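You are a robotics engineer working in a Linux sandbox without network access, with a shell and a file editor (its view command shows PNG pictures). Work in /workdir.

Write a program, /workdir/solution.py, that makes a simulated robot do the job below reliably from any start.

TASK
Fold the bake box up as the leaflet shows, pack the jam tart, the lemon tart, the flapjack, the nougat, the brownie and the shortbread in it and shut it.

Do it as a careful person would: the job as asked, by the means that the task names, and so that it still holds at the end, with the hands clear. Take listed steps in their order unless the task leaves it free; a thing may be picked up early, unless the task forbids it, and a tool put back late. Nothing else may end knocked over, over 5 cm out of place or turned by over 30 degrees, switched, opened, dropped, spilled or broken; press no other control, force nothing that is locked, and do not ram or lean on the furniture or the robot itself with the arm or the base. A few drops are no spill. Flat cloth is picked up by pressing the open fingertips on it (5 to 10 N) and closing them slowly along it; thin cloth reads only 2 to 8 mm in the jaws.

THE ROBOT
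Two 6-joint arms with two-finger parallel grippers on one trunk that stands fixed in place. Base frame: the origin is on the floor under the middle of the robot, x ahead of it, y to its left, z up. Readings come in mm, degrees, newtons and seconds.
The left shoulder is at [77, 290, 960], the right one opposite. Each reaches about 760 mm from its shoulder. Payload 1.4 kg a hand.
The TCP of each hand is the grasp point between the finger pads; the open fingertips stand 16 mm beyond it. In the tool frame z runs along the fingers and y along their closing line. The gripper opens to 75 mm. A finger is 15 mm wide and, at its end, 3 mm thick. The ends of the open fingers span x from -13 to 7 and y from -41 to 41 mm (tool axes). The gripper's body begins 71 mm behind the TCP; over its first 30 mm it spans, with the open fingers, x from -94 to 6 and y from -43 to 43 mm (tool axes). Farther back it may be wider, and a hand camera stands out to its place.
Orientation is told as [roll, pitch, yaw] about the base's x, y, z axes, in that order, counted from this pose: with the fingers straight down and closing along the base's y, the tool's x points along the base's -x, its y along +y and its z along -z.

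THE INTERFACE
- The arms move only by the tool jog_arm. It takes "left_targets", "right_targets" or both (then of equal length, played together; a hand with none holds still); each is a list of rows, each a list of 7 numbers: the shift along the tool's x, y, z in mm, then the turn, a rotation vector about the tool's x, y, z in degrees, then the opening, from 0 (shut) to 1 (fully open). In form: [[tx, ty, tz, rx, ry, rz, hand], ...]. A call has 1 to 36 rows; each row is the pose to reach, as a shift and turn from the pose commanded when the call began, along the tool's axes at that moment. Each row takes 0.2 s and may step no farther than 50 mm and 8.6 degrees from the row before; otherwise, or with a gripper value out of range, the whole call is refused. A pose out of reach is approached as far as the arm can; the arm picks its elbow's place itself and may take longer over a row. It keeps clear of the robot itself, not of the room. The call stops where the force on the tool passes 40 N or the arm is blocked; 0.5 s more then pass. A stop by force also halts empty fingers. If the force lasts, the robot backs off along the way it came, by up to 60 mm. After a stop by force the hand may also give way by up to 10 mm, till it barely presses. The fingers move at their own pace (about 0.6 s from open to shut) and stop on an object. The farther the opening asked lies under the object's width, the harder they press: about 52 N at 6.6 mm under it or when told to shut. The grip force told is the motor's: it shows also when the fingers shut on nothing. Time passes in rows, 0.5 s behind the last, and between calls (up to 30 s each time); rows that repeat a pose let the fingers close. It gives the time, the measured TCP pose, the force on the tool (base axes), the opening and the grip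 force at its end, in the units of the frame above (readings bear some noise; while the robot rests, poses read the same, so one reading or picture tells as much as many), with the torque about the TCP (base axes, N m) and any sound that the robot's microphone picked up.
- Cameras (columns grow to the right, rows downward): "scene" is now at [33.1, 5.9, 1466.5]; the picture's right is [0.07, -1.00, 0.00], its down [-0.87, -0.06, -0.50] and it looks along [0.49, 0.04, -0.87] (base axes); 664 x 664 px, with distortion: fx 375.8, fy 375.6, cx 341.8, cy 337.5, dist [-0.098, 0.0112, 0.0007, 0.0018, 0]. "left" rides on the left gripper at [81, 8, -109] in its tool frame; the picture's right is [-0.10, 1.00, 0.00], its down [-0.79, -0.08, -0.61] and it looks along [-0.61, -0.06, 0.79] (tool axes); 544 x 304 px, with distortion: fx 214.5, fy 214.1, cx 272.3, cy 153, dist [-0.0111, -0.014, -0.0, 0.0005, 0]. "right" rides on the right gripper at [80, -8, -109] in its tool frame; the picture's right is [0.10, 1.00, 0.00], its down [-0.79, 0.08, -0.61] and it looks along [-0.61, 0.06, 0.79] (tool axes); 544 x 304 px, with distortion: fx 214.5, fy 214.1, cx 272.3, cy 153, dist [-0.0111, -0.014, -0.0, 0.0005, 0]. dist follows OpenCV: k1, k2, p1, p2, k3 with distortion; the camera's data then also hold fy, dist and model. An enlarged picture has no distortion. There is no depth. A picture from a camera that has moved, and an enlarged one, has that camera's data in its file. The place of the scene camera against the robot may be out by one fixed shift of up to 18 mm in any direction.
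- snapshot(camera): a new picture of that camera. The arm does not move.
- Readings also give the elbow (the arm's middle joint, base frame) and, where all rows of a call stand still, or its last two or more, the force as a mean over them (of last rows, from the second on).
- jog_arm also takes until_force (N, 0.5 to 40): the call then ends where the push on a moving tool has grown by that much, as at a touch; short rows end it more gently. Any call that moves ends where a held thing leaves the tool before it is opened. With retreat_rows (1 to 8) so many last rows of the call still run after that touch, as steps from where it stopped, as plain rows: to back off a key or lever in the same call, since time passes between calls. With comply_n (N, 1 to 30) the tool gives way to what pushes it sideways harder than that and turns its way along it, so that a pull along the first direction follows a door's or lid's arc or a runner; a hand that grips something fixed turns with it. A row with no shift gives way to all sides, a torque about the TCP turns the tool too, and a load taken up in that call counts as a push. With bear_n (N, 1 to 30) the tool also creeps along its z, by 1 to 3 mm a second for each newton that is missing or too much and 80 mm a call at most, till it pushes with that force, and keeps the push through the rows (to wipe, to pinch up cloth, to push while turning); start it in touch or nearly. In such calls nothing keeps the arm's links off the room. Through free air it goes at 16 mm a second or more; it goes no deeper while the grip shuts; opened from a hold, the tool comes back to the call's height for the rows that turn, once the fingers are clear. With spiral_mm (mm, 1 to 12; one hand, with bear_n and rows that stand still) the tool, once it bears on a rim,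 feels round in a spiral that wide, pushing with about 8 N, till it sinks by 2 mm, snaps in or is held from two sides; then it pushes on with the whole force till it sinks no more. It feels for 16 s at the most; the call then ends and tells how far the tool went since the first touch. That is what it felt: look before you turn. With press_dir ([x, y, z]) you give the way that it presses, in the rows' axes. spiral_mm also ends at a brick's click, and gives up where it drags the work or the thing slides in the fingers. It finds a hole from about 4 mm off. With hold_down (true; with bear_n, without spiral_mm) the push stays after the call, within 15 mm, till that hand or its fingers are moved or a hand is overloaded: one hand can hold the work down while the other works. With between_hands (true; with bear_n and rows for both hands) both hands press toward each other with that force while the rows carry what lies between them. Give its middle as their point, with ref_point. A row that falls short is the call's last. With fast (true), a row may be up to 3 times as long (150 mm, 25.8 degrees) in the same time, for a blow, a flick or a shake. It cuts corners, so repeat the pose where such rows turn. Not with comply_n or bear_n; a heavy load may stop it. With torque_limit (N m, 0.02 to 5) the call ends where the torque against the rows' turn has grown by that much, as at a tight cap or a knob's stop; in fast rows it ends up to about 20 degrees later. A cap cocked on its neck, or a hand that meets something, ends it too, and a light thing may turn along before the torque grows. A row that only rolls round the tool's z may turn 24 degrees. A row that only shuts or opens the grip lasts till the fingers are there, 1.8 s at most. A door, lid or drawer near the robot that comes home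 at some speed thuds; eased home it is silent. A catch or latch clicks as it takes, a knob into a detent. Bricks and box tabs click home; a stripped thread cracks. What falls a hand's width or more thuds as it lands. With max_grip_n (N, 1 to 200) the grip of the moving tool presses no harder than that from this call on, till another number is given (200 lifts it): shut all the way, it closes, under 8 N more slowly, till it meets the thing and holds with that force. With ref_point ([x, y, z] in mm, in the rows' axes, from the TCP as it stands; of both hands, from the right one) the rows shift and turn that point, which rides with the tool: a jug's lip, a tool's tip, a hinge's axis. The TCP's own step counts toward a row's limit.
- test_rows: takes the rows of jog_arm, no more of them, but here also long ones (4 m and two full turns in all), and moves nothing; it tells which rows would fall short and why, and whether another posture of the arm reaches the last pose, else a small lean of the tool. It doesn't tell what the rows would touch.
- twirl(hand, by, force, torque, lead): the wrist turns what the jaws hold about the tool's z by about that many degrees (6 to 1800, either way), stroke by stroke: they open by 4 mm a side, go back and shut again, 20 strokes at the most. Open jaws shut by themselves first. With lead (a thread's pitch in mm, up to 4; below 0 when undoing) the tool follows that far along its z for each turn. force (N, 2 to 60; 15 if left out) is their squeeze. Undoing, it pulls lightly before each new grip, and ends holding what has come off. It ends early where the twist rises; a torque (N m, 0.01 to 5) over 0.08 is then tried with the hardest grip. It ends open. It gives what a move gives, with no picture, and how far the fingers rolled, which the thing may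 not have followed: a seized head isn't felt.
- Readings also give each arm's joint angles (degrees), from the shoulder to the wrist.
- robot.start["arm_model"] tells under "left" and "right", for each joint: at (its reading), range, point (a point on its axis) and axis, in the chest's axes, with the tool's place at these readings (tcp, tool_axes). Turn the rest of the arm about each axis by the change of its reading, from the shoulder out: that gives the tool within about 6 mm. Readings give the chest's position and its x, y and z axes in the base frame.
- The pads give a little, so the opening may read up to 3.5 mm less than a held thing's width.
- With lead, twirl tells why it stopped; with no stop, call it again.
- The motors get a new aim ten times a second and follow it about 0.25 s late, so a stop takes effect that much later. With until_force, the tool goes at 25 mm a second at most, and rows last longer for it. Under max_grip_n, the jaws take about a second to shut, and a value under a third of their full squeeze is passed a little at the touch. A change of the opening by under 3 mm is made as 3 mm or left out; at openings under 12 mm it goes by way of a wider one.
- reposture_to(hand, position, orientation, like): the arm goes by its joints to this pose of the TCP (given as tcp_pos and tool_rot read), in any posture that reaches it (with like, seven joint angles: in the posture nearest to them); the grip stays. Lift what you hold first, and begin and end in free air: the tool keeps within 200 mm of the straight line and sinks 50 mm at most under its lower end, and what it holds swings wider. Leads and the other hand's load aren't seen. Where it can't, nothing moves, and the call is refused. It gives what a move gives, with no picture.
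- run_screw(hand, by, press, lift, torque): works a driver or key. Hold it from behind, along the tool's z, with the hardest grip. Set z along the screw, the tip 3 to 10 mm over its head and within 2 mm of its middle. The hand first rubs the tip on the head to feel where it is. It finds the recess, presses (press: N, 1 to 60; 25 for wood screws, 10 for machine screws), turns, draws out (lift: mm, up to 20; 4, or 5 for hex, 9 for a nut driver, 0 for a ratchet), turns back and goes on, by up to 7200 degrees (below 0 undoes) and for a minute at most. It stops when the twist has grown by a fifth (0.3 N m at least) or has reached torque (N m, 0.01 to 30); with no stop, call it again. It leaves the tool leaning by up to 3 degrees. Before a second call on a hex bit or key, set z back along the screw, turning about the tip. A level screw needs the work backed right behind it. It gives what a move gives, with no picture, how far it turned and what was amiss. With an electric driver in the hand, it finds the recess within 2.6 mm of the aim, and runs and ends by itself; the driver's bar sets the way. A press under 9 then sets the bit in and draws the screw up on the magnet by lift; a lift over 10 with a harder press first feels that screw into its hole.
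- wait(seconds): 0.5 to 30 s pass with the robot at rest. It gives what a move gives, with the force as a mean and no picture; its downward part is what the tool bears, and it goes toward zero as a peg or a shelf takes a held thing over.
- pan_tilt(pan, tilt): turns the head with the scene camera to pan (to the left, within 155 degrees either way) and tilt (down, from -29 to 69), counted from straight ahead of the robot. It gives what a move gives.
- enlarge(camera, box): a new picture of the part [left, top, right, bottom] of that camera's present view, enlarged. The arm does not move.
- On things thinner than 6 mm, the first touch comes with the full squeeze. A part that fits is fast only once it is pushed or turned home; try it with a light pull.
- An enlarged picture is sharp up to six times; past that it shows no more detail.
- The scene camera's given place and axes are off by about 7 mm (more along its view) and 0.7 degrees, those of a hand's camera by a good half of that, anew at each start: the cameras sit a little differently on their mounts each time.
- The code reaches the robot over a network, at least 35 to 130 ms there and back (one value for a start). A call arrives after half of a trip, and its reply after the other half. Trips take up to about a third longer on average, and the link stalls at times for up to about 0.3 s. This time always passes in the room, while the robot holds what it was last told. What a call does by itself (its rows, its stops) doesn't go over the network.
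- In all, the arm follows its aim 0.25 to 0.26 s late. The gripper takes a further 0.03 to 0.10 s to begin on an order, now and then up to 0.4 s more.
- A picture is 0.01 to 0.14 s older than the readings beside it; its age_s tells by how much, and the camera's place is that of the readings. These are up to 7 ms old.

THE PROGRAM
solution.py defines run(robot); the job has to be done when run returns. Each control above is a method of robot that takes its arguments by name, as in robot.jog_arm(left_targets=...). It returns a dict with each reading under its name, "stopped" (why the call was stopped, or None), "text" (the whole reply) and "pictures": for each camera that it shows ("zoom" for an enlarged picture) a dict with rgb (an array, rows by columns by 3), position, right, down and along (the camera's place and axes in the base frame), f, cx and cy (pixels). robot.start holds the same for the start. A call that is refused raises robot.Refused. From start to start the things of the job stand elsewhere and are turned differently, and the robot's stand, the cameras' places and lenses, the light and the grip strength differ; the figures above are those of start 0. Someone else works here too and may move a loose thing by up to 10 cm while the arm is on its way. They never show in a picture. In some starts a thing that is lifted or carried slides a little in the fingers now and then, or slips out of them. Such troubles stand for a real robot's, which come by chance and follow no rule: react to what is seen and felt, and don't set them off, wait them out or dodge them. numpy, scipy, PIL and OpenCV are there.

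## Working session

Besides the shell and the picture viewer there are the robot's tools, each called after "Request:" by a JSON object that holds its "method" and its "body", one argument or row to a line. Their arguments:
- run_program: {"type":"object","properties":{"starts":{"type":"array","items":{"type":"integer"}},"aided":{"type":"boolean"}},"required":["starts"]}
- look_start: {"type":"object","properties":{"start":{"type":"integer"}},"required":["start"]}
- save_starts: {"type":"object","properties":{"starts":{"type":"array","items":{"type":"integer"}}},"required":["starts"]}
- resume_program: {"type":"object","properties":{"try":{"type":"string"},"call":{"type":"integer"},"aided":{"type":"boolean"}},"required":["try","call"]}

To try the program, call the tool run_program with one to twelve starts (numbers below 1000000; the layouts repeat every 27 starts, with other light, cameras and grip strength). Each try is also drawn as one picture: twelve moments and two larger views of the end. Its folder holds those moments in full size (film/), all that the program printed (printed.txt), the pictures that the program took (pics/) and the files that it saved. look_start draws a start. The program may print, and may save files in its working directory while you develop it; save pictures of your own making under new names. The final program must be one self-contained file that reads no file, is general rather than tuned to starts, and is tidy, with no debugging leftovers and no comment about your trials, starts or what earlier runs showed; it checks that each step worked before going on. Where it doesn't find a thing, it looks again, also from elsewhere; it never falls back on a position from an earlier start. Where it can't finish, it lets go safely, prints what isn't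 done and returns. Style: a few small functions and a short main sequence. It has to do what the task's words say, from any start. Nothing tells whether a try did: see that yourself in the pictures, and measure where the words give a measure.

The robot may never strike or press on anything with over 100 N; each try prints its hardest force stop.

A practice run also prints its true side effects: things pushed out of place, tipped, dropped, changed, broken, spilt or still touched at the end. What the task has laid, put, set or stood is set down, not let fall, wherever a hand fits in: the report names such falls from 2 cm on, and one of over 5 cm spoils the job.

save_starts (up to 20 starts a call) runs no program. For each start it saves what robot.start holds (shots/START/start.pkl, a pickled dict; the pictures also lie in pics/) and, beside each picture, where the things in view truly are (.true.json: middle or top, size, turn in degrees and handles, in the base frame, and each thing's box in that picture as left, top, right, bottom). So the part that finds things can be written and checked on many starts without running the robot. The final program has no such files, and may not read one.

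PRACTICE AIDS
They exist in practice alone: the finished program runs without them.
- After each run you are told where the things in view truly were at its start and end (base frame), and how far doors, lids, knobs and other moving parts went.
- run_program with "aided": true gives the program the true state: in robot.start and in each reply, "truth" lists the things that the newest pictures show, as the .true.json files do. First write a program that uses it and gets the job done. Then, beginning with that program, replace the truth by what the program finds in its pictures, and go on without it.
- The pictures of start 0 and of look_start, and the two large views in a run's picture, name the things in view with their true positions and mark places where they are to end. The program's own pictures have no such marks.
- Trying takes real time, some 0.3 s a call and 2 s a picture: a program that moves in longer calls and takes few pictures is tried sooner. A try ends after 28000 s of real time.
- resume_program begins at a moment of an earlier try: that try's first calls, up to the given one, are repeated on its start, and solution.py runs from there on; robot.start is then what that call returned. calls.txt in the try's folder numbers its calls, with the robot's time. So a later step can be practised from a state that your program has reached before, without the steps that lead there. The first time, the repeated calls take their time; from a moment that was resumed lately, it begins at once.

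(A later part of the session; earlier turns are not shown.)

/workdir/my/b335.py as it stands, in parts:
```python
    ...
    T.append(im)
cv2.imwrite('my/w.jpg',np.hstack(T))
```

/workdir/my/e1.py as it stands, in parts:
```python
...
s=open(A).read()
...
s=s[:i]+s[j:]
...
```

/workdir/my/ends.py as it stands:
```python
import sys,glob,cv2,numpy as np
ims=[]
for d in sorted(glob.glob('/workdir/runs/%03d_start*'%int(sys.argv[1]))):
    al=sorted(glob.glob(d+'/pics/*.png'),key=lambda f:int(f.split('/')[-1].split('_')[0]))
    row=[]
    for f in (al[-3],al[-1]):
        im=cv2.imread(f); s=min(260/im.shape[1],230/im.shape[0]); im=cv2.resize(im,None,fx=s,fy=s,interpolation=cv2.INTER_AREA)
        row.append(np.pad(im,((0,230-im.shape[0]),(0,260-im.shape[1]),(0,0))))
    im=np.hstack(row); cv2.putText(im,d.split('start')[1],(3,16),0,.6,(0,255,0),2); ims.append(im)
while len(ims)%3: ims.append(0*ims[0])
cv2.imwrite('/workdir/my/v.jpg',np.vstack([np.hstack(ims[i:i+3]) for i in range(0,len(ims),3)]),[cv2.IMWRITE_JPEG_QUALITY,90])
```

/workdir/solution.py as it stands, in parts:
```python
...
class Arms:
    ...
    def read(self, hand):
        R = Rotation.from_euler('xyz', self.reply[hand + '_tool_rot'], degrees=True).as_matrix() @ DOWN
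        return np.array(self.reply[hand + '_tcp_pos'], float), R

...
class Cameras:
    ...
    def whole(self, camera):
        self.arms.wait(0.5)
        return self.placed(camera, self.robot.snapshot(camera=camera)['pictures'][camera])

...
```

Request:
{"method": "run_program", "body": {
  "starts": [335,354,355,356,357,358,359,360,361,362,363]
}}

```text
start 335: the program ran to its end; ended at 1886 s after 810 calls; force stops 0; side effects: none; picture: runs/099_start335/film.png
truly, at the start (base frame, mm): bake box middle [394.0, 178.0, 741.0], turned -37.0 degrees; jam tart middle [528.0, -101.0, 752.0], turned -163.0 degrees; bake box inside top [395.0, 179.0, 743.0], turned -37.0 degrees; lemon tart middle [454.0, -116.0, 752.0], turned -175.0 degrees; flapjack middle [543.0, -174.0, 753.0], turned -164.0 degrees; nougat middle [469.0, -190.0, 754.0], turned -171.0 degrees; brownie middle [558.0, -248.0, 754.0], turned -160.0 degrees; shortbread middle [484.0, -263.0, 752.0], turned -173.0 degrees; bake box wall top middle [316.0, 77.0, 741.0], turned to -0.0 degrees (shut 90.0, open 0.0); bake box front wall middle [333.0, 98.0, 741.0], turned to -0.0 degrees (shut 90.0, open 0.0); bake box inner wall middle [300.0, 56.0, 741.0], turned to 0.0 degrees (shut 90.0, open 0.0); bake box right front ear middle [423.0, 27.0, 741.0], turned to -0.0 degrees (shut 90.0, open 0.0); bake box left front ear middle [240.0, 167.0, 741.0], turned to -0.0 degrees (shut 90.0, open 0.0); bake box right side middle [485.0, 108.0, 741.0], turned to 0.0 degrees (shut 90.0, open 0.0); bake box left side middle [302.0, 248.0, 741.0], turned to 0.0 degrees (shut 90.0, open 0.0); bake box back wall middle [455.0, 257.0, 741.0], turned to -0.0 degrees (shut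 90.0, open 0.0)
truly, at the end (base frame, mm): bake box middle [370.0, 128.0, 741.0], turned 4.0 degrees; jam tart middle [317.0, 154.0, 751.0], turned -145.0 degrees; bake box inside top [370.0, 130.0, 743.0], turned 4.0 degrees; lemon tart middle [420.0, 162.0, 751.0], turned -156.0 degrees; flapjack middle [320.0, 101.0, 752.0], turned 94.0 degrees; nougat middle [369.0, 161.0, 753.0], turned 4.0 degrees; brownie middle [430.0, 106.0, 753.0], turned -176.0 degrees; shortbread middle [374.0, 106.0, 751.0], turned 3.0 degrees; bake box left back ear middle [299.0, 197.0, 765.0], turned to 89.5 degrees (shut 90.0, open 0.0); bake box back wall middle [364.0, 205.0, 765.0], turned to 89.4 degrees (shut 90.0, open 0.0); bake box right back ear middle [429.0, 206.0, 765.0], turned to 89.9 degrees (shut 90.0, open 0.0); baking tray middle [506.0, -182.0, 744.0], turned -168.0 degrees; bake box lid middle [369.0, 134.0, 785.0], turned to 93.3 degrees (shut 90.0, open 0.0); bake box left lid wing middle [283.0, 125.0, 767.0], turned to 91.8 degrees (shut 90.0, open 0.0)
truly, parts that move: bake box wall top turns from 90 (shut) to 0 (open) degrees: -0 at the start, -0 to 97.3 on the way, 79.8 at the end; bake box front wall turns from 90 (shut) to 0 (open) degrees: -0 at the start, -0 to 90.5 on the way, 89.5 at the end; bake box inner wall turns from 90 (shut) to 0 (open) degrees: 0 at the start, -0.8 to 101.8 on the way, 99.2 at the end; bake box right front ear turns from 90 (shut) to 0 (open) degrees: -0 at the start, -47.9 to 124.3 on the way, 89.6 at the end; bake box left front ear turns from 90 (shut) to 0 (open) degrees: -0 at the start, -32.3 to 153.4 on the way, 89.6 at the end; bake box right side turns from 90 (shut) to 0 (open) degrees: 0 at the start,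 0 to 154.2 on the way, 89.8 at the end; bake box left side turns from 90 (shut) to 0 (open) degrees: 0 at the start, 0 to 147.7 on the way, 88.8 at the end; bake box back wall turns from 90 (shut) to 0 (open) degrees: -0 at the start, -0.8 to 90.6 on the way, 89.4 at the end

start 354: the program ran to its end; ended at 1987 s after 880 calls; force stops 0; side effects: none; picture: runs/099_start354/film.png
truly, at the start (base frame, mm): bake box middle [416.0, 239.0, 741.0], turned -98.0 degrees; jam tart middle [296.0, -145.0, 752.0], turned -26.0 degrees; bake box inside top [418.0, 239.0, 743.0], turned -98.0 degrees; lemon tart middle [361.0, -185.0, 752.0], turned -38.0 degrees; flapjack middle [335.0, -81.0, 753.0], turned -27.0 degrees; nougat middle [400.0, -121.0, 754.0], turned -34.0 degrees; brownie middle [374.0, -17.0, 754.0], turned -23.0 degrees; shortbread middle [439.0, -57.0, 752.0], turned -36.0 degrees; bake box right front ear middle [299.0, 140.0, 741.0], turned to -0.0 degrees (shut 90.0, open 0.0); bake box right side middle [401.0, 125.0, 741.0], turned to 0.0 degrees (shut 90.0, open 0.0); bake box front wall middle [317.0, 253.0, 741.0], turned to -0.0 degrees (shut 90.0, open 0.0); bake box wall top middle [290.0, 257.0, 741.0], turned to -0.0 degrees (shut 90.0, open 0.0); bake box inner wall middle [264.0, 260.0, 741.0], turned to 0.0 degrees (shut 90.0, open 0.0); baking tray middle [367.0, -101.0, 744.0], turned -31.0 degrees; bake box right back ear middle [499.0, 112.0, 741.0], turned to 0.0 degrees (shut 90.0, open 0.0); bake box back wall middle [516.0, 226.0, 741.0], turned to -0.0 degrees (shut 90.0, open 0.0)
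truly, at the end (base frame, mm): bake box middle [345.0, 155.0, 741.0], turned 4.0 degrees; bake box inside top [345.0, 156.0, 743.0], turned 4.0 degrees; lemon tart middle [396.0, 187.0, 751.0], turned 160.0 degrees; nougat middle [342.0, 192.0, 753.0], turned 5.0 degrees; brownie middle [402.0, 134.0, 753.0], turned 4.0 degrees; shortbread middle [351.0, 120.0, 751.0], turned 6.0 degrees; bake box back wall middle [340.0, 232.0, 765.0], turned to 87.8 degrees (shut 90.0, open 0.0); bake box right back ear middle [405.0, 233.0, 765.0], turned to 89.4 degrees (shut 90.0, open 0.0); bake box lid middle [345.0, 162.0, 785.0], turned to 94.8 degrees (shut 90.0, open 0.0); bake box left lid wing middle [258.0, 153.0, 767.0], turned to 90.2 degrees (shut 90.0, open 0.0); bake box left side middle [254.0, 149.0, 765.0], turned to 90.1 degrees (shut 90.0, open 0.0); baking tray middle [367.0, -101.0, 744.0], turned -31.0 degrees
truly, parts that move: bake box right front ear turns from 90 (shut) to 0 (open) degrees: -0 at the start, -27.9 to 157.8 on the way, 89.6 at the end; bake box right side turns from 90 (shut) to 0 (open) degrees: 0 at the start, 0 to 146.7 on the way, 89.1 at the end; bake box front wall turns from 90 (shut) to 0 (open) degrees: -0 at the start, -0 to 90.7 on the way, 89.5 at the end; bake box wall top turns from 90 (shut) to 0 (open) degrees: -0 at the start, -0.2 to 98.5 on the way, 79.9 at the end; bake box inner wall turns from 90 (shut) to 0 (open) degrees: 0 at the start, 0 to 105.6 on the way, 99.1 at the end; bake box right back ear turns from 90 (shut) to 0 (open) degrees: 0 at the start, -27.9 to 156.3 on the way, 89.4 at the end; bake box back wall turns from 90 (shut) to 0 (open) degrees: -0 at the start, -4.9 to 90.6 on the way, 87.8 at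 the end; bake box left front ear turns from 90 (shut) to 0 (open) degrees: -0 at the start, -27.9 to 131.6 on the way, 89.6 at the end

start 355: the program ran to its end; ended at 1926 s after 813 calls; force stops 0; side effects: none; picture: runs/099_start355/film.png
truly, at the start (base frame, mm): bake box middle [462.0, 114.0, 741.0], turned -40.0 degrees; jam tart middle [435.0, -348.0, 752.0], turned 24.0 degrees; bake box inside top [463.0, 115.0, 743.0], turned -40.0 degrees; lemon tart middle [506.0, -323.0, 752.0], turned 12.0 degrees; flapjack middle [410.0, -277.0, 753.0], turned 23.0 degrees; nougat middle [482.0, -252.0, 754.0], turned 16.0 degrees; brownie middle [385.0, -206.0, 754.0], turned 27.0 degrees; shortbread middle [457.0, -181.0, 752.0], turned 14.0 degrees; bake box left front ear middle [308.0, 109.0, 741.0], turned to -0.0 degrees (shut 90.0, open 0.0); bake box inner wall middle [364.0, -4.0, 741.0], turned to 0.0 degrees (shut 90.0, open 0.0); bake box wall top middle [381.0, 16.0, 741.0], turned to -0.0 degrees (shut 90.0, open 0.0); bake box front wall middle [398.0, 37.0, 741.0], turned to -0.0 degrees (shut 90.0, open 0.0); baking tray middle [446.0, -264.0, 744.0], turned 19.0 degrees; bake box left side middle [373.0, 188.0, 741.0], turned to 0.0 degrees (shut 90.0, open 0.0); bake box right front ear middle [485.0, -38.0, 741.0], turned to -0.0 degrees (shut 90.0, open 0.0); bake box right side middle [550.0, 40.0, 741.0], turned to 0.0 degrees (shut 90.0, open 0.0)
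truly, at the end (base frame, mm): bake box middle [379.0, 95.0, 741.0], turned -1.0 degrees; jam tart middle [325.0, 128.0, 751.0], turned 129.0 degrees; bake box inside top [379.0, 97.0, 743.0], turned -1.0 degrees; lemon tart middle [429.0, 124.0, 751.0], turned 27.0 degrees; flapjack middle [324.0, 71.0, 752.0], turned -92.0 degrees; nougat middle [379.0, 127.0, 753.0], turned 179.0 degrees; brownie middle [428.0, 67.0, 753.0], turned -2.0 degrees; shortbread middle [378.0, 71.0, 751.0], turned 179.0 degrees; baking tray middle [446.0, -264.0, 744.0], turned 19.0 degrees; bake box left back ear middle [315.0, 169.0, 765.0], turned to 89.4 degrees (shut 90.0, open 0.0); bake box back wall middle [380.0, 173.0, 765.0], turned to 87.5 degrees (shut 90.0, open 0.0)
truly, parts that move: bake box left front ear turns from 90 (shut) to 0 (open) degrees: -0 at the start, -51.8 to 154.9 on the way, 89.6 at the end; bake box inner wall turns from 90 (shut) to 0 (open) degrees: 0 at the start, -3.6 to 108.1 on the way, 100 at the end; bake box wall top turns from 90 (shut) to 0 (open) degrees: -0 at the start, -0.2 to 96.4 on the way, 78.9 at the end; bake box front wall turns from 90 (shut) to 0 (open) degrees: -0 at the start, -0.3 to 90.6 on the way, 89.5 at the end; bake box left side turns from 90 (shut) to 0 (open) degrees: 0 at the start, 0 to 152.8 on the way, 90.2 at the end; bake box right front ear turns from 90 (shut) to 0 (open) degrees: -0 at the start, -56.8 to 133.6 on the way, 89.6 at the end; bake box right side turns from 90 (shut) to 0 (open) degrees: 0 at the start, 0 to 157 on the way, 89.6 at the end; bake box left back ear turns from 90 (shut) to 0 (open) degrees: 0 at the start, -51.8 to 152.8 on the way, 89.4 at the end

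start 356: the program ran to its end; ended at 1932 s after 827 calls; force stops 1, the hardest at 40 N; side effects: bake lemon tart was dropped, not set down; lemon tart was let fall 7 cm into its place; picture: runs/099_start356/film.png
truly, at the start (base frame, mm): bake box middle [499.0, 241.0, 741.0], turned -39.0 degrees; jam tart middle [486.0, -157.0, 752.0], turned -21.0 degrees; bake box inside top [500.0, 243.0, 743.0], turned -39.0 degrees; lemon tart middle [555.0, -190.0, 752.0], turned -33.0 degrees; flapjack middle [520.0, -89.0, 753.0], turned -22.0 degrees; nougat middle [588.0, -123.0, 754.0], turned -29.0 degrees; brownie middle [553.0, -22.0, 754.0], turned -18.0 degrees; shortbread middle [621.0, -56.0, 752.0], turned -31.0 degrees; bake box inner wall middle [402.0, 122.0, 741.0], turned to 0.0 degrees (shut 90.0, open 0.0); bake box wall top middle [419.0, 143.0, 741.0], turned to -0.0 degrees (shut 90.0, open 0.0); bake box left front ear middle [345.0, 234.0, 741.0], turned to -0.0 degrees (shut 90.0, open 0.0); bake box front wall middle [436.0, 164.0, 741.0], turned to -0.0 degrees (shut 90.0, open 0.0); bake box left side middle [409.0, 314.0, 741.0], turned to 0.0 degrees (shut 90.0, open 0.0); bake box right front ear middle [524.0, 89.0, 741.0], turned to -0.0 degrees (shut 90.0, open 0.0); bake box right side middle [588.0, 169.0, 741.0], turned to 0.0 degrees (shut 90.0, open 0.0); bake box left back ear middle [472.0, 391.0, 741.0], turned to 0.0 degrees (shut 90.0, open 0.0)
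truly, at the end (base frame, mm): bake box middle [378.0, 91.0, 741.0], turned 1.0 degrees; jam tart middle [329.0, 122.0, 751.0], turned -5.0 degrees; bake box inside top [378.0, 92.0, 743.0], turned 1.0 degrees; lemon tart middle [436.0, 117.0, 751.0], turned -27.0 degrees; flapjack middle [325.0, 64.0, 752.0], turned 90.0 degrees; nougat middle [378.0, 123.0, 753.0], turned 0.0 degrees; brownie middle [434.0, 67.0, 753.0], turned -89.0 degrees; shortbread middle [380.0, 70.0, 751.0], turned 0.0 degrees; bake box left back ear middle [312.0, 162.0, 765.0], turned to 90.6 degrees (shut 90.0, open 0.0); bake box back wall middle [377.0, 168.0, 765.0], turned to 87.7 degrees (shut 90.0, open 0.0)
truly, parts that move: bake box inner wall turns from 90 (shut) to 0 (open) degrees: 0 at the start, -0.2 to 108.7 on the way, 101 at the end; bake box wall top turns from 90 (shut) to 0 (open) degrees: -0 at the start, -0 to 97.6 on the way, 77.9 at the end; bake box left front ear turns from 90 (shut) to 0 (open) degrees: -0 at the start, -43.7 to 146.3 on the way, 89.6 at the end; bake box front wall turns from 90 (shut) to 0 (open) degrees: -0 at the start, -0.1 to 90.5 on the way, 89.5 at the end; bake box left side turns from 90 (shut) to 0 (open) degrees: 0 at the start, 0 to 150.5 on the way, 89.7 at the end; bake box right front ear turns from 90 (shut) to 0 (open) degrees: -0 at the start, -35.7 to 145.9 on the way, 89.6 at the end; bake box right side turns from 90 (shut) to 0 (open) degrees: 0 at the start, 0 to 150.6 on the way, 89.8 at the end; bake box left back ear turns from 90 (shut) to 0 (open) degrees: 0 at the start, -43.7 to 155 on the way, 90.6 at the end

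start 357: the program ran to its end; ended at 2017 s after 873 calls; force stops 0; side effects: none; picture: runs/099_start357/film.png
truly, at the start (base frame, mm): bake box middle [559.0, 244.0, 741.0], turned 32.0 degrees; jam tart middle [459.0, -244.0, 752.0], turned -14.0 degrees; bake box inside top [558.0, 246.0, 743.0], turned 32.0 degrees; lemon tart middle [531.0, -269.0, 752.0], turned -26.0 degrees; flapjack middle [484.0, -174.0, 753.0], turned -15.0 degrees; nougat middle [555.0, -199.0, 754.0], turned -22.0 degrees; brownie middle [508.0, -103.0, 754.0], turned -11.0 degrees; shortbread middle [580.0, -128.0, 752.0], turned -24.0 degrees; bake box left side middle [462.0, 183.0, 741.0], turned to 0.0 degrees (shut 90.0, open 0.0); bake box left front ear middle [517.0, 96.0, 741.0], turned to -0.0 degrees (shut 90.0, open 0.0); bake box left back ear middle [409.0, 267.0, 741.0], turned to 0.0 degrees (shut 90.0, open 0.0); bake box left lid wing middle [364.0, 356.0, 741.0], turned to 0.0 degrees (shut 90.0, open 0.0); bake box front wall middle [613.0, 160.0, 741.0], turned to -0.0 degrees (shut 90.0, open 0.0); bake box back wall middle [505.0, 329.0, 741.0], turned to -0.0 degrees (shut 90.0, open 0.0); bake box wall top middle [627.0, 137.0, 741.0], turned to -0.0 degrees (shut 90.0, open 0.0); bake box inner wall middle [641.0, 115.0, 741.0], turned to 0.0 degrees (shut 90.0, open 0.0)
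truly, at the end (base frame, mm): bake box middle [374.0, 120.0, 741.0], turned 0.0 degrees; jam tart middle [322.0, 153.0, 751.0], turned 1.0 degrees; bake box inside top [374.0, 122.0, 743.0], turned 0.0 degrees; lemon tart middle [428.0, 151.0, 751.0], turned -9.0 degrees; flapjack middle [324.0, 95.0, 752.0], turned 89.0 degrees; nougat middle [376.0, 156.0, 753.0], turned -1.0 degrees; brownie middle [431.0, 96.0, 753.0], turned -91.0 degrees; shortbread middle [376.0, 101.0, 751.0], turned -1.0 degrees; bake box left back ear middle [309.0, 194.0, 765.0], turned to 89.5 degrees (shut 90.0, open 0.0); bake box back wall middle [374.0, 197.0, 765.0], turned to 88.4 degrees (shut 90.0, open 0.0); bake box right back ear middle [439.0, 194.0, 765.0], turned to 89.5 degrees (shut 90.0, open 0.0); baking tray middle [520.0, -186.0, 744.0], turned -19.0 degrees; bake box left lid wing middle [287.0, 124.0, 767.0], turned to 89.5 degrees (shut 90.0, open 0.0); bake box lid middle [374.0, 126.0, 785.0], turned to 94.2 degrees (shut 90.0, open 0.0); bake box left side middle [282.0, 120.0, 765.0], turned to 89.7 degrees (shut 90.0, open 0.0)
truly, parts that move: bake box left side turns from 90 (shut) to 0 (open) degrees: 0 at the start, 0 to 148.7 on the way, 89.7 at the end; bake box left front ear turns from 90 (shut) to 0 (open) degrees: -0 at the start, -28.7 to 162.5 on the way, 89.6 at the end; bake box left back ear turns from 90 (shut) to 0 (open) degrees: 0 at the start, -29.2 to 149.2 on the way, 89.5 at the end; bake box left lid wing turns from 90 (shut) to 0 (open) degrees: 0 at the start, 0 to 153.4 on the way, 89.5 at the end; bake box front wall turns from 90 (shut) to 0 (open) degrees: -0 at the start, -0.1 to 90.7 on the way, 89.5 at the end; bake box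 back wall turns from 90 (shut) to 0 (open) degrees: -0 at the start, -2.9 to 90.6 on the way, 88.4 at the end; bake box wall top turns from 90 (shut) to 0 (open) degrees: -0 at the start, -0.1 to 98.6 on the way, 80.3 at the end; bake box inner wall turns from 90 (shut) to 0 (open) degrees: 0 at the start, -0.4 to 104.7 on the way, 98.7 at the end

start 358: the program ran to its end; ended at 2030 s after 867 calls; force stops 0; side effects: none; picture: runs/099_start358/film.png
truly, at the start (base frame, mm): bake box middle [506.0, 220.0, 741.0], turned 11.0 degrees; jam tart middle [516.0, -231.0, 752.0], turned -14.0 degrees; bake box inside top [505.0, 221.0, 743.0], turned 11.0 degrees; lemon tart middle [588.0, -256.0, 752.0], turned -26.0 degrees; flapjack middle [541.0, -160.0, 753.0], turned -15.0 degrees; nougat middle [613.0, -186.0, 754.0], turned -22.0 degrees; brownie middle [566.0, -90.0, 754.0], turned -11.0 degrees; shortbread middle [638.0, -115.0, 752.0], turned -24.0 degrees; bake box left front ear middle [413.0, 97.0, 741.0], turned to -0.0 degrees (shut 90.0, open 0.0); bake box left side middle [393.0, 197.0, 741.0], turned to 0.0 degrees (shut 90.0, open 0.0); bake box left back ear middle [374.0, 295.0, 741.0], turned to 0.0 degrees (shut 90.0, open 0.0); bake box front wall middle [525.0, 121.0, 741.0], turned to -0.0 degrees (shut 90.0, open 0.0); bake box wall top middle [530.0, 95.0, 741.0], turned to -0.0 degrees (shut 90.0, open 0.0); bake box inner wall middle [535.0, 69.0, 741.0], turned to 0.0 degrees (shut 90.0, open 0.0); bake box back wall middle [486.0, 318.0, 741.0], turned to -0.0 degrees (shut 90.0, open 0.0); bake box left lid wing middle [365.0, 394.0, 741.0], turned to 0.0 degrees (shut 90.0, open 0.0)
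truly, at the end (base frame, mm): bake box middle [356.0, 102.0, 741.0], turned -1.0 degrees; jam tart middle [306.0, 135.0, 751.0], turned 179.0 degrees; bake box inside top [356.0, 104.0, 743.0], turned -1.0 degrees; lemon tart middle [408.0, 134.0, 751.0], turned -11.0 degrees; flapjack middle [303.0, 75.0, 752.0], turned 89.0 degrees; nougat middle [358.0, 138.0, 753.0], turned 0.0 degrees; brownie middle [410.0, 76.0, 753.0], turned -2.0 degrees; shortbread middle [359.0, 81.0, 751.0], turned 89.0 degrees; bake box left back ear middle [292.0, 177.0, 765.0], turned to 89.5 degrees (shut 90.0, open 0.0); bake box back wall middle [357.0, 179.0, 765.0], turned to 89.1 degrees (shut 90.0, open 0.0)
truly, parts that move: bake box left front ear turns from 90 (shut) to 0 (open) degrees: -0 at the start, -33.2 to 156.1 on the way, 89.6 at the end; bake box left side turns from 90 (shut) to 0 (open) degrees: 0 at the start, 0 to 148 on the way, 88.8 at the end; bake box left back ear turns from 90 (shut) to 0 (open) degrees: 0 at the start, -33.2 to 149 on the way, 89.5 at the end; bake box front wall turns from 90 (shut) to 0 (open) degrees: -0 at the start, -0 to 90.6 on the way, 89.5 at the end; bake box wall top turns from 90 (shut) to 0 (open) degrees: -0 at the start, -0.1 to 97.9 on the way, 80.3 at the end; bake box inner wall turns from 90 (shut) to 0 (open) degrees: 0 at the start, -3.3 to 104.2 on the way, 98.7 at the end; bake box back wall turns from 90 (shut) to 0 (open) degrees: -0 at the start, -4.3 to 90.5 on the way, 89.1 at the end; bake box left lid wing turns from 90 (shut) to 0 (open) degrees: 0 at the start, 0 to 155.1 on the way, 90.3 at the end

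start 359: the program ran to its end; ended at 1919 s after 829 calls; force stops 0; side effects: none; picture: runs/099_start359/film.png
truly, at the start (base frame, mm): bake box middle [478.0, 137.0, 741.0], turned -43.0 degrees; jam tart middle [523.0, -313.0, 752.0], turned 38.0 degrees; bake box inside top [479.0, 139.0, 743.0], turned -43.0 degrees; lemon tart middle [587.0, -271.0, 752.0], turned 26.0 degrees; flapjack middle [483.0, -250.0, 753.0], turned 37.0 degrees; nougat middle [547.0, -208.0, 754.0], turned 30.0 degrees; brownie middle [442.0, -187.0, 754.0], turned 41.0 degrees; shortbread middle [506.0, -145.0, 752.0], turned 28.0 degrees; bake box inner wall middle [373.0, 25.0, 741.0], turned to 0.0 degrees (shut 90.0, open 0.0); bake box wall top middle [391.0, 44.0, 741.0], turned to -0.0 degrees (shut 90.0, open 0.0); bake box left front ear middle [324.0, 141.0, 741.0], turned to -0.0 degrees (shut 90.0, open 0.0); bake box front wall middle [409.0, 64.0, 741.0], turned to -0.0 degrees (shut 90.0, open 0.0); baking tray middle [515.0, -229.0, 744.0], turned 33.0 degrees; bake box left side middle [393.0, 216.0, 741.0], turned to 0.0 degrees (shut 90.0, open 0.0); bake box right front ear middle [492.0, -16.0, 741.0], turned to -0.0 degrees (shut 90.0, open 0.0); bake box right side middle [562.0, 59.0, 741.0], turned to 0.0 degrees (shut 90.0, open 0.0)
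truly, at the end (base frame, mm): bake box middle [370.0, 123.0, 741.0], turned 2.0 degrees; jam tart middle [317.0, 155.0, 751.0], turned -127.0 degrees; bake box inside top [370.0, 124.0, 743.0], turned 2.0 degrees; lemon tart middle [420.0, 155.0, 751.0], turned 45.0 degrees; flapjack middle [316.0, 98.0, 752.0], turned -88.0 degrees; nougat middle [369.0, 157.0, 753.0], turned -178.0 degrees; brownie middle [423.0, 98.0, 753.0], turned 3.0 degrees; shortbread middle [372.0, 100.0, 751.0], turned -178.0 degrees; bake box left back ear middle [302.0, 194.0, 765.0], turned to 89.5 degrees (shut 90.0, open 0.0); bake box back wall middle [367.0, 199.0, 765.0], turned to 89.4 degrees (shut 90.0, open 0.0); baking tray middle [515.0, -229.0, 744.0], turned 33.0 degrees; bake box right back ear middle [433.0, 198.0, 765.0], turned to 89.5 degrees (shut 90.0, open 0.0)
truly, parts that move: bake box inner wall turns from 90 (shut) to 0 (open) degrees: 0 at the start, -7.3 to 104 on the way, 99.1 at the end; bake box wall top turns from 90 (shut) to 0 (open) degrees: -0 at the start, -0.2 to 98.7 on the way, 80 at the end; bake box left front ear turns from 90 (shut) to 0 (open) degrees: -0 at the start, -27.6 to 151.8 on the way, 89.6 at the end; bake box front wall turns from 90 (shut) to 0 (open) degrees: -0 at the start, -0.1 to 90.7 on the way, 89.5 at the end; bake box left side turns from 90 (shut) to 0 (open) degrees: 0 at the start, 0 to 146 on the way, 88.7 at the end; bake box right front ear turns from 90 (shut) to 0 (open) degrees: -0 at the start, -34.3 to 132.3 on the way, 89.6 at the end; bake box right side turns from 90 (shut) to 0 (open) degrees: 0 at the start, 0 to 148.4 on the way, 89.9 at the end; bake box left back ear turns from 90 (shut) to 0 (open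) degrees: 0 at the start, -27.5 to 151.5 on the way, 89.5 at the end

start 360: the program ran to its end; ended at 1798 s after 781 calls; force stops 0; side effects: none; picture: runs/099_start360/film.png
truly, at the start (base frame, mm): bake box middle [374.0, 188.0, 741.0], turned -71.0 degrees; jam tart middle [424.0, -38.0, 752.0], turned -85.0 degrees; bake box inside top [376.0, 189.0, 743.0], turned -71.0 degrees; lemon tart middle [424.0, -114.0, 752.0], turned -97.0 degrees; flapjack middle [499.0, -38.0, 753.0], turned -86.0 degrees; nougat middle [499.0, -114.0, 754.0], turned -93.0 degrees; brownie middle [574.0, -37.0, 754.0], turned -82.0 degrees; shortbread middle [574.0, -113.0, 752.0], turned -95.0 degrees; bake box front wall middle [279.0, 156.0, 741.0], turned to -0.0 degrees (shut 90.0, open 0.0); bake box wall top middle [254.0, 147.0, 741.0], turned to -0.0 degrees (shut 90.0, open 0.0); bake box inner wall middle [229.0, 139.0, 741.0], turned to -0.0 degrees (shut 90.0, open 0.0); bake box right front ear middle [314.0, 46.0, 741.0], turned to -0.0 degrees (shut 90.0, open 0.0); bake box right side middle [411.0, 79.0, 741.0], turned to 0.0 degrees (shut 90.0, open 0.0); bake box left front ear middle [240.0, 264.0, 741.0], turned to -0.0 degrees (shut 90.0, open 0.0); bake box left side middle [337.0, 297.0, 741.0], turned to 0.0 degrees (shut 90.0, open 0.0); bake box back wall middle [469.0, 220.0, 741.0], turned to -0.0 degrees (shut 90.0, open 0.0)
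truly, at the end (base frame, mm): bake box middle [300.0, 135.0, 741.0], turned -3.0 degrees; jam tart middle [249.0, 170.0, 751.0], turned 108.0 degrees; bake box inside top [300.0, 137.0, 743.0], turned -3.0 degrees; lemon tart middle [354.0, 165.0, 751.0], turned 87.0 degrees; flapjack middle [245.0, 113.0, 752.0], turned 86.0 degrees; nougat middle [299.0, 167.0, 753.0], turned -3.0 degrees; brownie middle [348.0, 109.0, 753.0], turned 88.0 degrees; shortbread middle [300.0, 110.0, 751.0], turned 87.0 degrees; bake box left back ear middle [239.0, 212.0, 765.0], turned to 89.4 degrees (shut 90.0, open 0.0); bake box back wall middle [304.0, 213.0, 765.0], turned to 87.5 degrees (shut 90.0, open 0.0); bake box right back ear middle [369.0, 206.0, 765.0], turned to 89.4 degrees (shut 90.0, open 0.0); bake box lid middle [301.0, 142.0, 785.0], turned to 95.2 degrees (shut 90.0, open 0.0); bake box left lid wing middle [214.0, 144.0, 767.0], turned to 91.9 degrees (shut 90.0, open 0.0); bake box left side middle [209.0, 139.0, 765.0], turned to 89.9 degrees (shut 90.0, open 0.0)
truly, parts that move: bake box front wall turns from 90 (shut) to 0 (open) degrees: -0 at the start, -0.1 to 90.5 on the way, 89.5 at the end; bake box wall top turns from 90 (shut) to 0 (open) degrees: -0 at the start, -0 to 97.7 on the way, 80 at the end; bake box inner wall turns from 90 (shut) to 0 (open) degrees: -0 at the start, -0 to 108.9 on the way, 99 at the end; bake box right front ear turns from 90 (shut) to 0 (open) degrees: -0 at the start, -60.1 to 141.9 on the way, 89.6 at the end; bake box right side turns from 90 (shut) to 0 (open) degrees: 0 at the start, 0 to 158.3 on the way, 89.7 at the end; bake box left front ear turns from 90 (shut) to 0 (open) degrees: -0 at the start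, -44.3 to 147.8 on the way, 89.6 at the end; bake box left side turns from 90 (shut) to 0 (open) degrees: 0 at the start, 0 to 150.7 on the way, 89.9 at the end; bake box back wall turns from 90 (shut) to 0 (open) degrees: -0 at the start, -0.9 to 90.5 on the way, 87.5 at the end

start 361: the program ran to its end; ended at 2084 s after 911 calls; force stops 0; side effects: none; picture: runs/099_start361/film.png
truly, at the start (base frame, mm): bake box middle [517.0, 205.0, 741.0], turned -11.0 degrees; jam tart middle [504.0, -238.0, 752.0], turned 111.0 degrees; bake box inside top [518.0, 207.0, 743.0], turned -11.0 degrees; lemon tart middle [482.0, -165.0, 752.0], turned 99.0 degrees; flapjack middle [432.0, -259.0, 753.0], turned 110.0 degrees; nougat middle [410.0, -187.0, 754.0], turned 103.0 degrees; brownie middle [360.0, -281.0, 754.0], turned 114.0 degrees; shortbread middle [338.0, -208.0, 752.0], turned 101.0 degrees; bake box left front ear middle [385.0, 126.0, 741.0], turned to -0.0 degrees (shut 90.0, open 0.0); bake box inner wall middle [489.0, 54.0, 741.0], turned to 0.0 degrees (shut 90.0, open 0.0); bake box left side middle [404.0, 227.0, 741.0], turned to 0.0 degrees (shut 90.0, open 0.0); bake box wall top middle [494.0, 80.0, 741.0], turned to -0.0 degrees (shut 90.0, open 0.0); bake box front wall middle [499.0, 107.0, 741.0], turned to -0.0 degrees (shut 90.0, open 0.0); baking tray middle [421.0, -223.0, 744.0], turned 106.0 degrees; bake box left back ear middle [423.0, 325.0, 741.0], turned to 0.0 degrees (shut 90.0, open 0.0); bake box right front ear middle [611.0, 84.0, 741.0], turned to -0.0 degrees (shut 90.0, open 0.0)
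truly, at the end (base frame, mm): bake box middle [415.0, 79.0, 741.0], turned -2.0 degrees; jam tart middle [366.0, 111.0, 751.0], turned 124.0 degrees; bake box inside top [415.0, 80.0, 743.0], turned -2.0 degrees; lemon tart middle [472.0, 109.0, 751.0], turned 112.0 degrees; flapjack middle [364.0, 56.0, 752.0], turned 87.0 degrees; nougat middle [417.0, 111.0, 753.0], turned 177.0 degrees; brownie middle [467.0, 52.0, 753.0], turned 88.0 degrees; shortbread middle [416.0, 54.0, 751.0], turned 176.0 degrees; baking tray middle [421.0, -223.0, 744.0], turned 106.0 degrees; bake box left back ear middle [353.0, 155.0, 765.0], turned to 89.4 degrees (shut 90.0, open 0.0)
truly, parts that move: bake box left front ear turns from 90 (shut) to 0 (open) degrees: -0 at the start, -22.4 to 149.8 on the way, 89.6 at the end; bake box inner wall turns from 90 (shut) to 0 (open) degrees: 0 at the start, -1 to 108 on the way, 98.4 at the end; bake box left side turns from 90 (shut) to 0 (open) degrees: 0 at the start, 0 to 144.2 on the way, 89.2 at the end; bake box wall top turns from 90 (shut) to 0 (open) degrees: -0 at the start, -0.2 to 98.9 on the way, 80.6 at the end; bake box front wall turns from 90 (shut) to 0 (open) degrees: -0 at the start, -0 to 90.5 on the way, 89.5 at the end; bake box left back ear turns from 90 (shut) to 0 (open) degrees: 0 at the start, -22.4 to 158.7 on the way, 89.4 at the end; bake box right front ear turns from 90 (shut) to 0 (open) degrees: -0 at the start, -29.3 to 136.8 on the way, 89.6 at the end; bake box left lid wing turns from 90 (shut) to 0 (open) degrees: 0 at the start, 0 to 155.8 on the way, 91.3 at the end

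start 362: the program ran to its end; ended at 1784 s after 767 calls; force stops 0; side effects: none; picture: runs/099_start362/film.png
truly, at the start (base frame, mm): bake box middle [394.0, 178.0, 741.0], turned -37.0 degrees; jam tart middle [528.0, -101.0, 752.0], turned -163.0 degrees; bake box inside top [395.0, 179.0, 743.0], turned -37.0 degrees; lemon tart middle [454.0, -116.0, 752.0], turned -175.0 degrees; flapjack middle [543.0, -174.0, 753.0], turned -164.0 degrees; nougat middle [469.0, -190.0, 754.0], turned -171.0 degrees; brownie middle [558.0, -248.0, 754.0], turned -160.0 degrees; shortbread middle [484.0, -263.0, 752.0], turned -173.0 degrees; bake box front wall middle [333.0, 98.0, 741.0], turned to -0.0 degrees (shut 90.0, open 0.0); bake box wall top middle [316.0, 77.0, 741.0], turned to -0.0 degrees (shut 90.0, open 0.0); bake box inner wall middle [300.0, 56.0, 741.0], turned to 0.0 degrees (shut 90.0, open 0.0); bake box left front ear middle [240.0, 167.0, 741.0], turned to -0.0 degrees (shut 90.0, open 0.0); bake box right front ear middle [423.0, 27.0, 741.0], turned to -0.0 degrees (shut 90.0, open 0.0); bake box left side middle [302.0, 248.0, 741.0], turned to 0.0 degrees (shut 90.0, open 0.0); bake box right side middle [485.0, 108.0, 741.0], turned to 0.0 degrees (shut 90.0, open 0.0); bake box back wall middle [455.0, 257.0, 741.0], turned to -0.0 degrees (shut 90.0, open 0.0)
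truly, at the end (base frame, mm): bake box middle [375.0, 124.0, 741.0], turned 3.0 degrees; jam tart middle [324.0, 151.0, 751.0], turned 23.0 degrees; bake box inside top [375.0, 125.0, 743.0], turned 3.0 degrees; lemon tart middle [429.0, 158.0, 751.0], turned -157.0 degrees; flapjack middle [325.0, 96.0, 752.0], turned 93.0 degrees; nougat middle [376.0, 157.0, 753.0], turned 3.0 degrees; brownie middle [432.0, 102.0, 753.0], turned -178.0 degrees; shortbread middle [379.0, 102.0, 751.0], turned 2.0 degrees; bake box left back ear middle [307.0, 194.0, 765.0], turned to 89.4 degrees (shut 90.0, open 0.0); bake box back wall middle [372.0, 201.0, 765.0], turned to 87.5 degrees (shut 90.0, open 0.0); bake box right back ear middle [437.0, 200.0, 765.0], turned to 89.4 degrees (shut 90.0, open 0.0); baking tray middle [506.0, -182.0, 744.0], turned -168.0 degrees
truly, parts that move: bake box front wall turns from 90 (shut) to 0 (open) degrees: -0 at the start, -0.1 to 90.6 on the way, 89.5 at the end; bake box wall top turns from 90 (shut) to 0 (open) degrees: -0 at the start, -0.1 to 97.6 on the way, 80.9 at the end; bake box inner wall turns from 90 (shut) to 0 (open) degrees: 0 at the start, -6.9 to 107.5 on the way, 98.2 at the end; bake box left front ear turns from 90 (shut) to 0 (open) degrees: -0 at the start, -40.7 to 124 on the way, 89.6 at the end; bake box right front ear turns from 90 (shut) to 0 (open) degrees: -0 at the start, -74.7 to 157.9 on the way, 89.6 at the end; bake box left side turns from 90 (shut) to 0 (open) degrees: 0 at the start, 0 to 152 on the way, 90 at the end; bake box right side turns from 90 (shut) to 0 (open) degrees: 0 at the start, 0 to 162.1 on the way, 89.8 at the end; bake box back wall turns from 90 (shut) to 0 (open) degrees: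 -0 at the start, -7.6 to 90.6 on the way, 87.5 at the end

start 363: the program ran to its end; ended at 1927 s after 832 calls; force stops 0; side effects: none; picture: runs/099_start363/film.png
truly, at the start (base frame, mm): bake box middle [469.0, 206.0, 741.0], turned 51.0 degrees; jam tart middle [593.0, -159.0, 752.0], turned 143.0 degrees; bake box inside top [468.0, 207.0, 743.0], turned 51.0 degrees; lemon tart middle [537.0, -108.0, 752.0], turned 131.0 degrees; flapjack middle [542.0, -215.0, 753.0], turned 142.0 degrees; nougat middle [486.0, -163.0, 754.0], turned 135.0 degrees; brownie middle [491.0, -270.0, 754.0], turned 146.0 degrees; shortbread middle [435.0, -219.0, 752.0], turned 133.0 degrees; bake box left back ear middle [319.0, 179.0, 741.0], turned to 0.0 degrees (shut 90.0, open 0.0); bake box left side middle [397.0, 116.0, 741.0], turned to 0.0 degrees (shut 90.0, open 0.0); baking tray middle [514.0, -189.0, 744.0], turned 138.0 degrees; bake box left lid wing middle [249.0, 249.0, 741.0], turned to 0.0 degrees (shut 90.0, open 0.0); bake box left front ear middle [477.0, 52.0, 741.0], turned to -0.0 degrees (shut 90.0, open 0.0); bake box back wall middle [391.0, 269.0, 741.0], turned to -0.0 degrees (shut 90.0, open 0.0); bake box lid middle [317.0, 329.0, 741.0], turned to 0.0 degrees (shut 90.0, open 0.0); bake box front wall middle [547.0, 143.0, 741.0], turned to -0.0 degrees (shut 90.0, open 0.0)
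truly, at the end (base frame, mm): bake box middle [358.0, 97.0, 741.0], turned -2.0 degrees; jam tart middle [309.0, 132.0, 751.0], turned -54.0 degrees; bake box inside top [358.0, 98.0, 743.0], turned -2.0 degrees; lemon tart middle [414.0, 126.0, 751.0], turned -106.0 degrees; flapjack middle [306.0, 77.0, 752.0], turned -93.0 degrees; nougat middle [361.0, 125.0, 753.0], turned 177.0 degrees; brownie middle [413.0, 70.0, 753.0], turned 88.0 degrees; shortbread middle [361.0, 74.0, 751.0], turned 177.0 degrees; bake box left back ear middle [296.0, 173.0, 765.0], turned to 89.5 degrees (shut 90.0, open 0.0); bake box back wall middle [362.0, 173.0, 765.0], turned to 89.5 degrees (shut 90.0, open 0.0); baking tray middle [514.0, -189.0, 744.0], turned 138.0 degrees
truly, parts that move: bake box left back ear turns from 90 (shut) to 0 (open) degrees: 0 at the start, -22.3 to 151.6 on the way, 89.5 at the end; bake box left side turns from 90 (shut) to 0 (open) degrees: 0 at the start, 0 to 144.1 on the way, 88.7 at the end; bake box left lid wing turns from 90 (shut) to 0 (open) degrees: 0 at the start, 0 to 154.8 on the way, 90.5 at the end; bake box left front ear turns from 90 (shut) to 0 (open) degrees: -0 at the start, -22.3 to 156 on the way, 89.6 at the end; bake box back wall turns from 90 (shut) to 0 (open) degrees: -0 at the start, -5.1 to 90.6 on the way, 89.5 at the end; bake box lid turns from 90 (shut) to 0 (open) degrees: 0 at the start, 0 to 93.2 on the way, 93.2 at the end; bake box front wall turns from 90 (shut) to 0 (open) degrees: -0 at the start, -0.1 to 90.5 on the way, 89.5 at the end; bake box lid flap turns from 90 (shut) to 0 (open) degrees: 0 at the start, 0 to 115.9 on the way, 86.9 at the end
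```

```bash
cd /workdir && cmp solution.py runs/099_start363/solution.py && echo same && cp solution.py my/solution_099.py; for d in runs/099_*; do echo "$d: $(cat $d/printed.txt)"; done; python3 my/ends.py 99; python3 - <<'E'
import cv2,glob,numpy as np
def pics(k): return sorted(glob.glob(f'runs/099_start{k}/pics/*.png'),key=lambda f:int(f.split('/')[-1].split('_')[0]))
al=pics(356); h=[i for i,f in enumerate(al) if f.endswith(('right.png','left.png'))][-6:]
sel=al[h[1]:h[1]+8]+pics(354)[-7:-3]
T=[]
for f in sel:
    im=cv2.imread(f); s=min(400/im.shape[1],330/im.shape[0]); im=cv2.resize(im,None,fx=s,fy=s)
    t=np.zeros((330,400,3),np.uint8); t[:im.shape[0],:im.shape[1]]=im[:330,:400]; cv2.putText(t,f[14:17]+' '+f.split('/')[-1],(2,16),0,.6,(0,255,0),2); T.append(t)
cv2.imwrite('my/w.jpg',np.vstack([np.hstack(T[i:i+4]) for i in range(0,12,4)]))
L=open('runs/099_start356/calls.txt').read().split('\n'); s=[i for i,l in enumerate(L) if 'snapshot' in l][-6:]
print('\n'.join(L[s[1]:s[2]])); print([l for l in L if len(l)>32])
E
```

```text
same
runs/099_start335: 
runs/099_start354: 
runs/099_start355: 
runs/099_start356: 
runs/099_start357: 
runs/099_start358: 
runs/099_start359: 
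runs/099_start360: 
runs/099_start361: 
runs/099_start362: 
runs/099_start363: 
671 1631.1 s snapshot
672 1632.7 s jog_arm
673 1633.7 s jog_arm
674 1635.0 s jog_arm
675 1636.0 s jog_arm
676 1636.8 s jog_arm
677 1637.9 s jog_arm
678 1638.9 s jog_arm
679 1644.1 s jog_arm
680 1645.3 s jog_arm
681 1646.6 s jog_arm
682 1647.4 s reposture_to
683 1652.5 s jog_arm
684 1653.3 s reposture_to
685 1654.4 s wait
686 1654.5 s enlarge
687 1654.7 s enlarge
688 1654.8 s enlarge
689 1656.0 s enlarge
690 1657.0 s enlarge
691 1664.0 s jog_arm
692 1664.2 s enlarge
693 1669.3 s jog_arm
694 1672.5 s jog_arm
695 1675.0 s jog_arm
696 1679.6 s jog_arm
697 1680.8 s wait
698 1680.9 s enlarge
699 1681.0 s enlarge
700 1681.2 s enlarge
701 1686.6 s jog_arm
702 1687.8 s wait
[]
```

View /workdir/my/v.jpg

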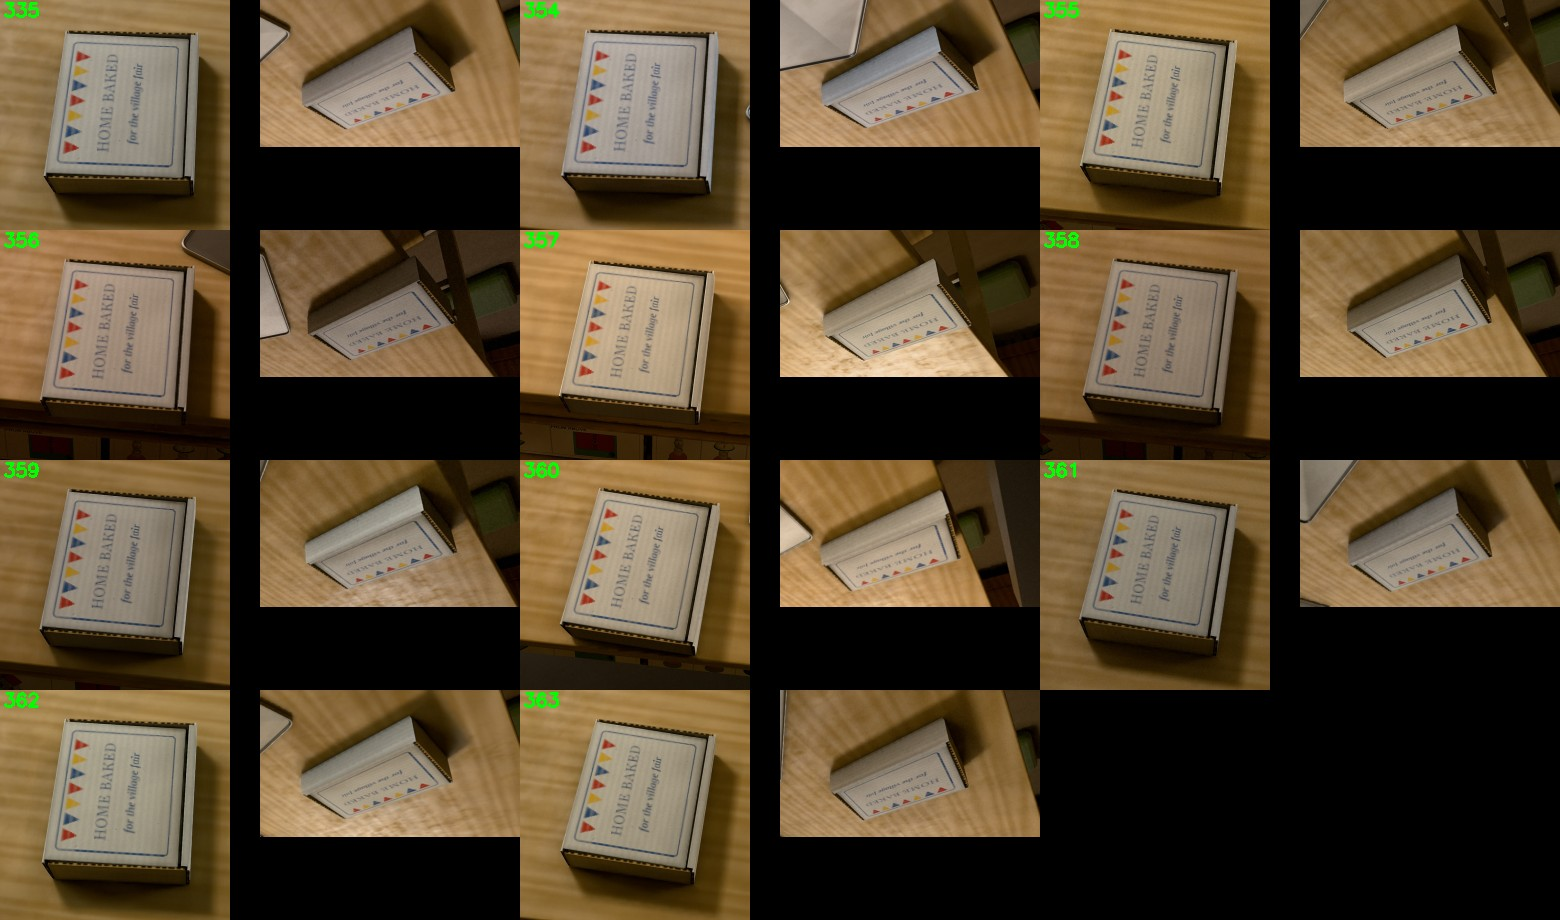

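View /workdir/my/w.jpg

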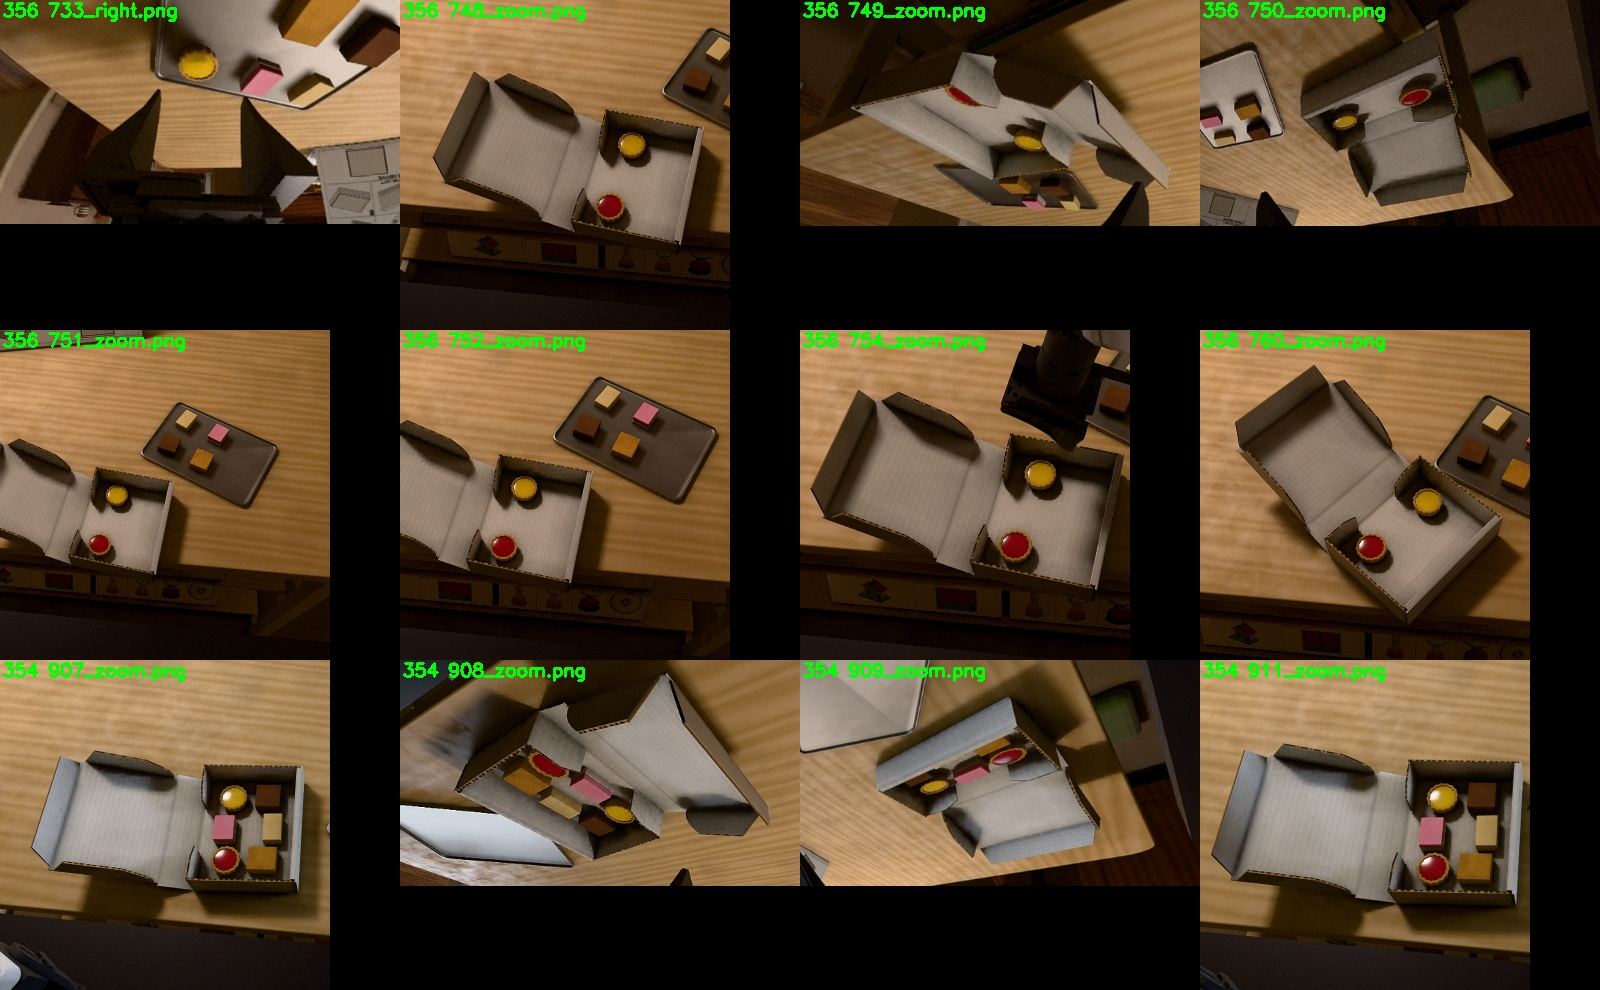

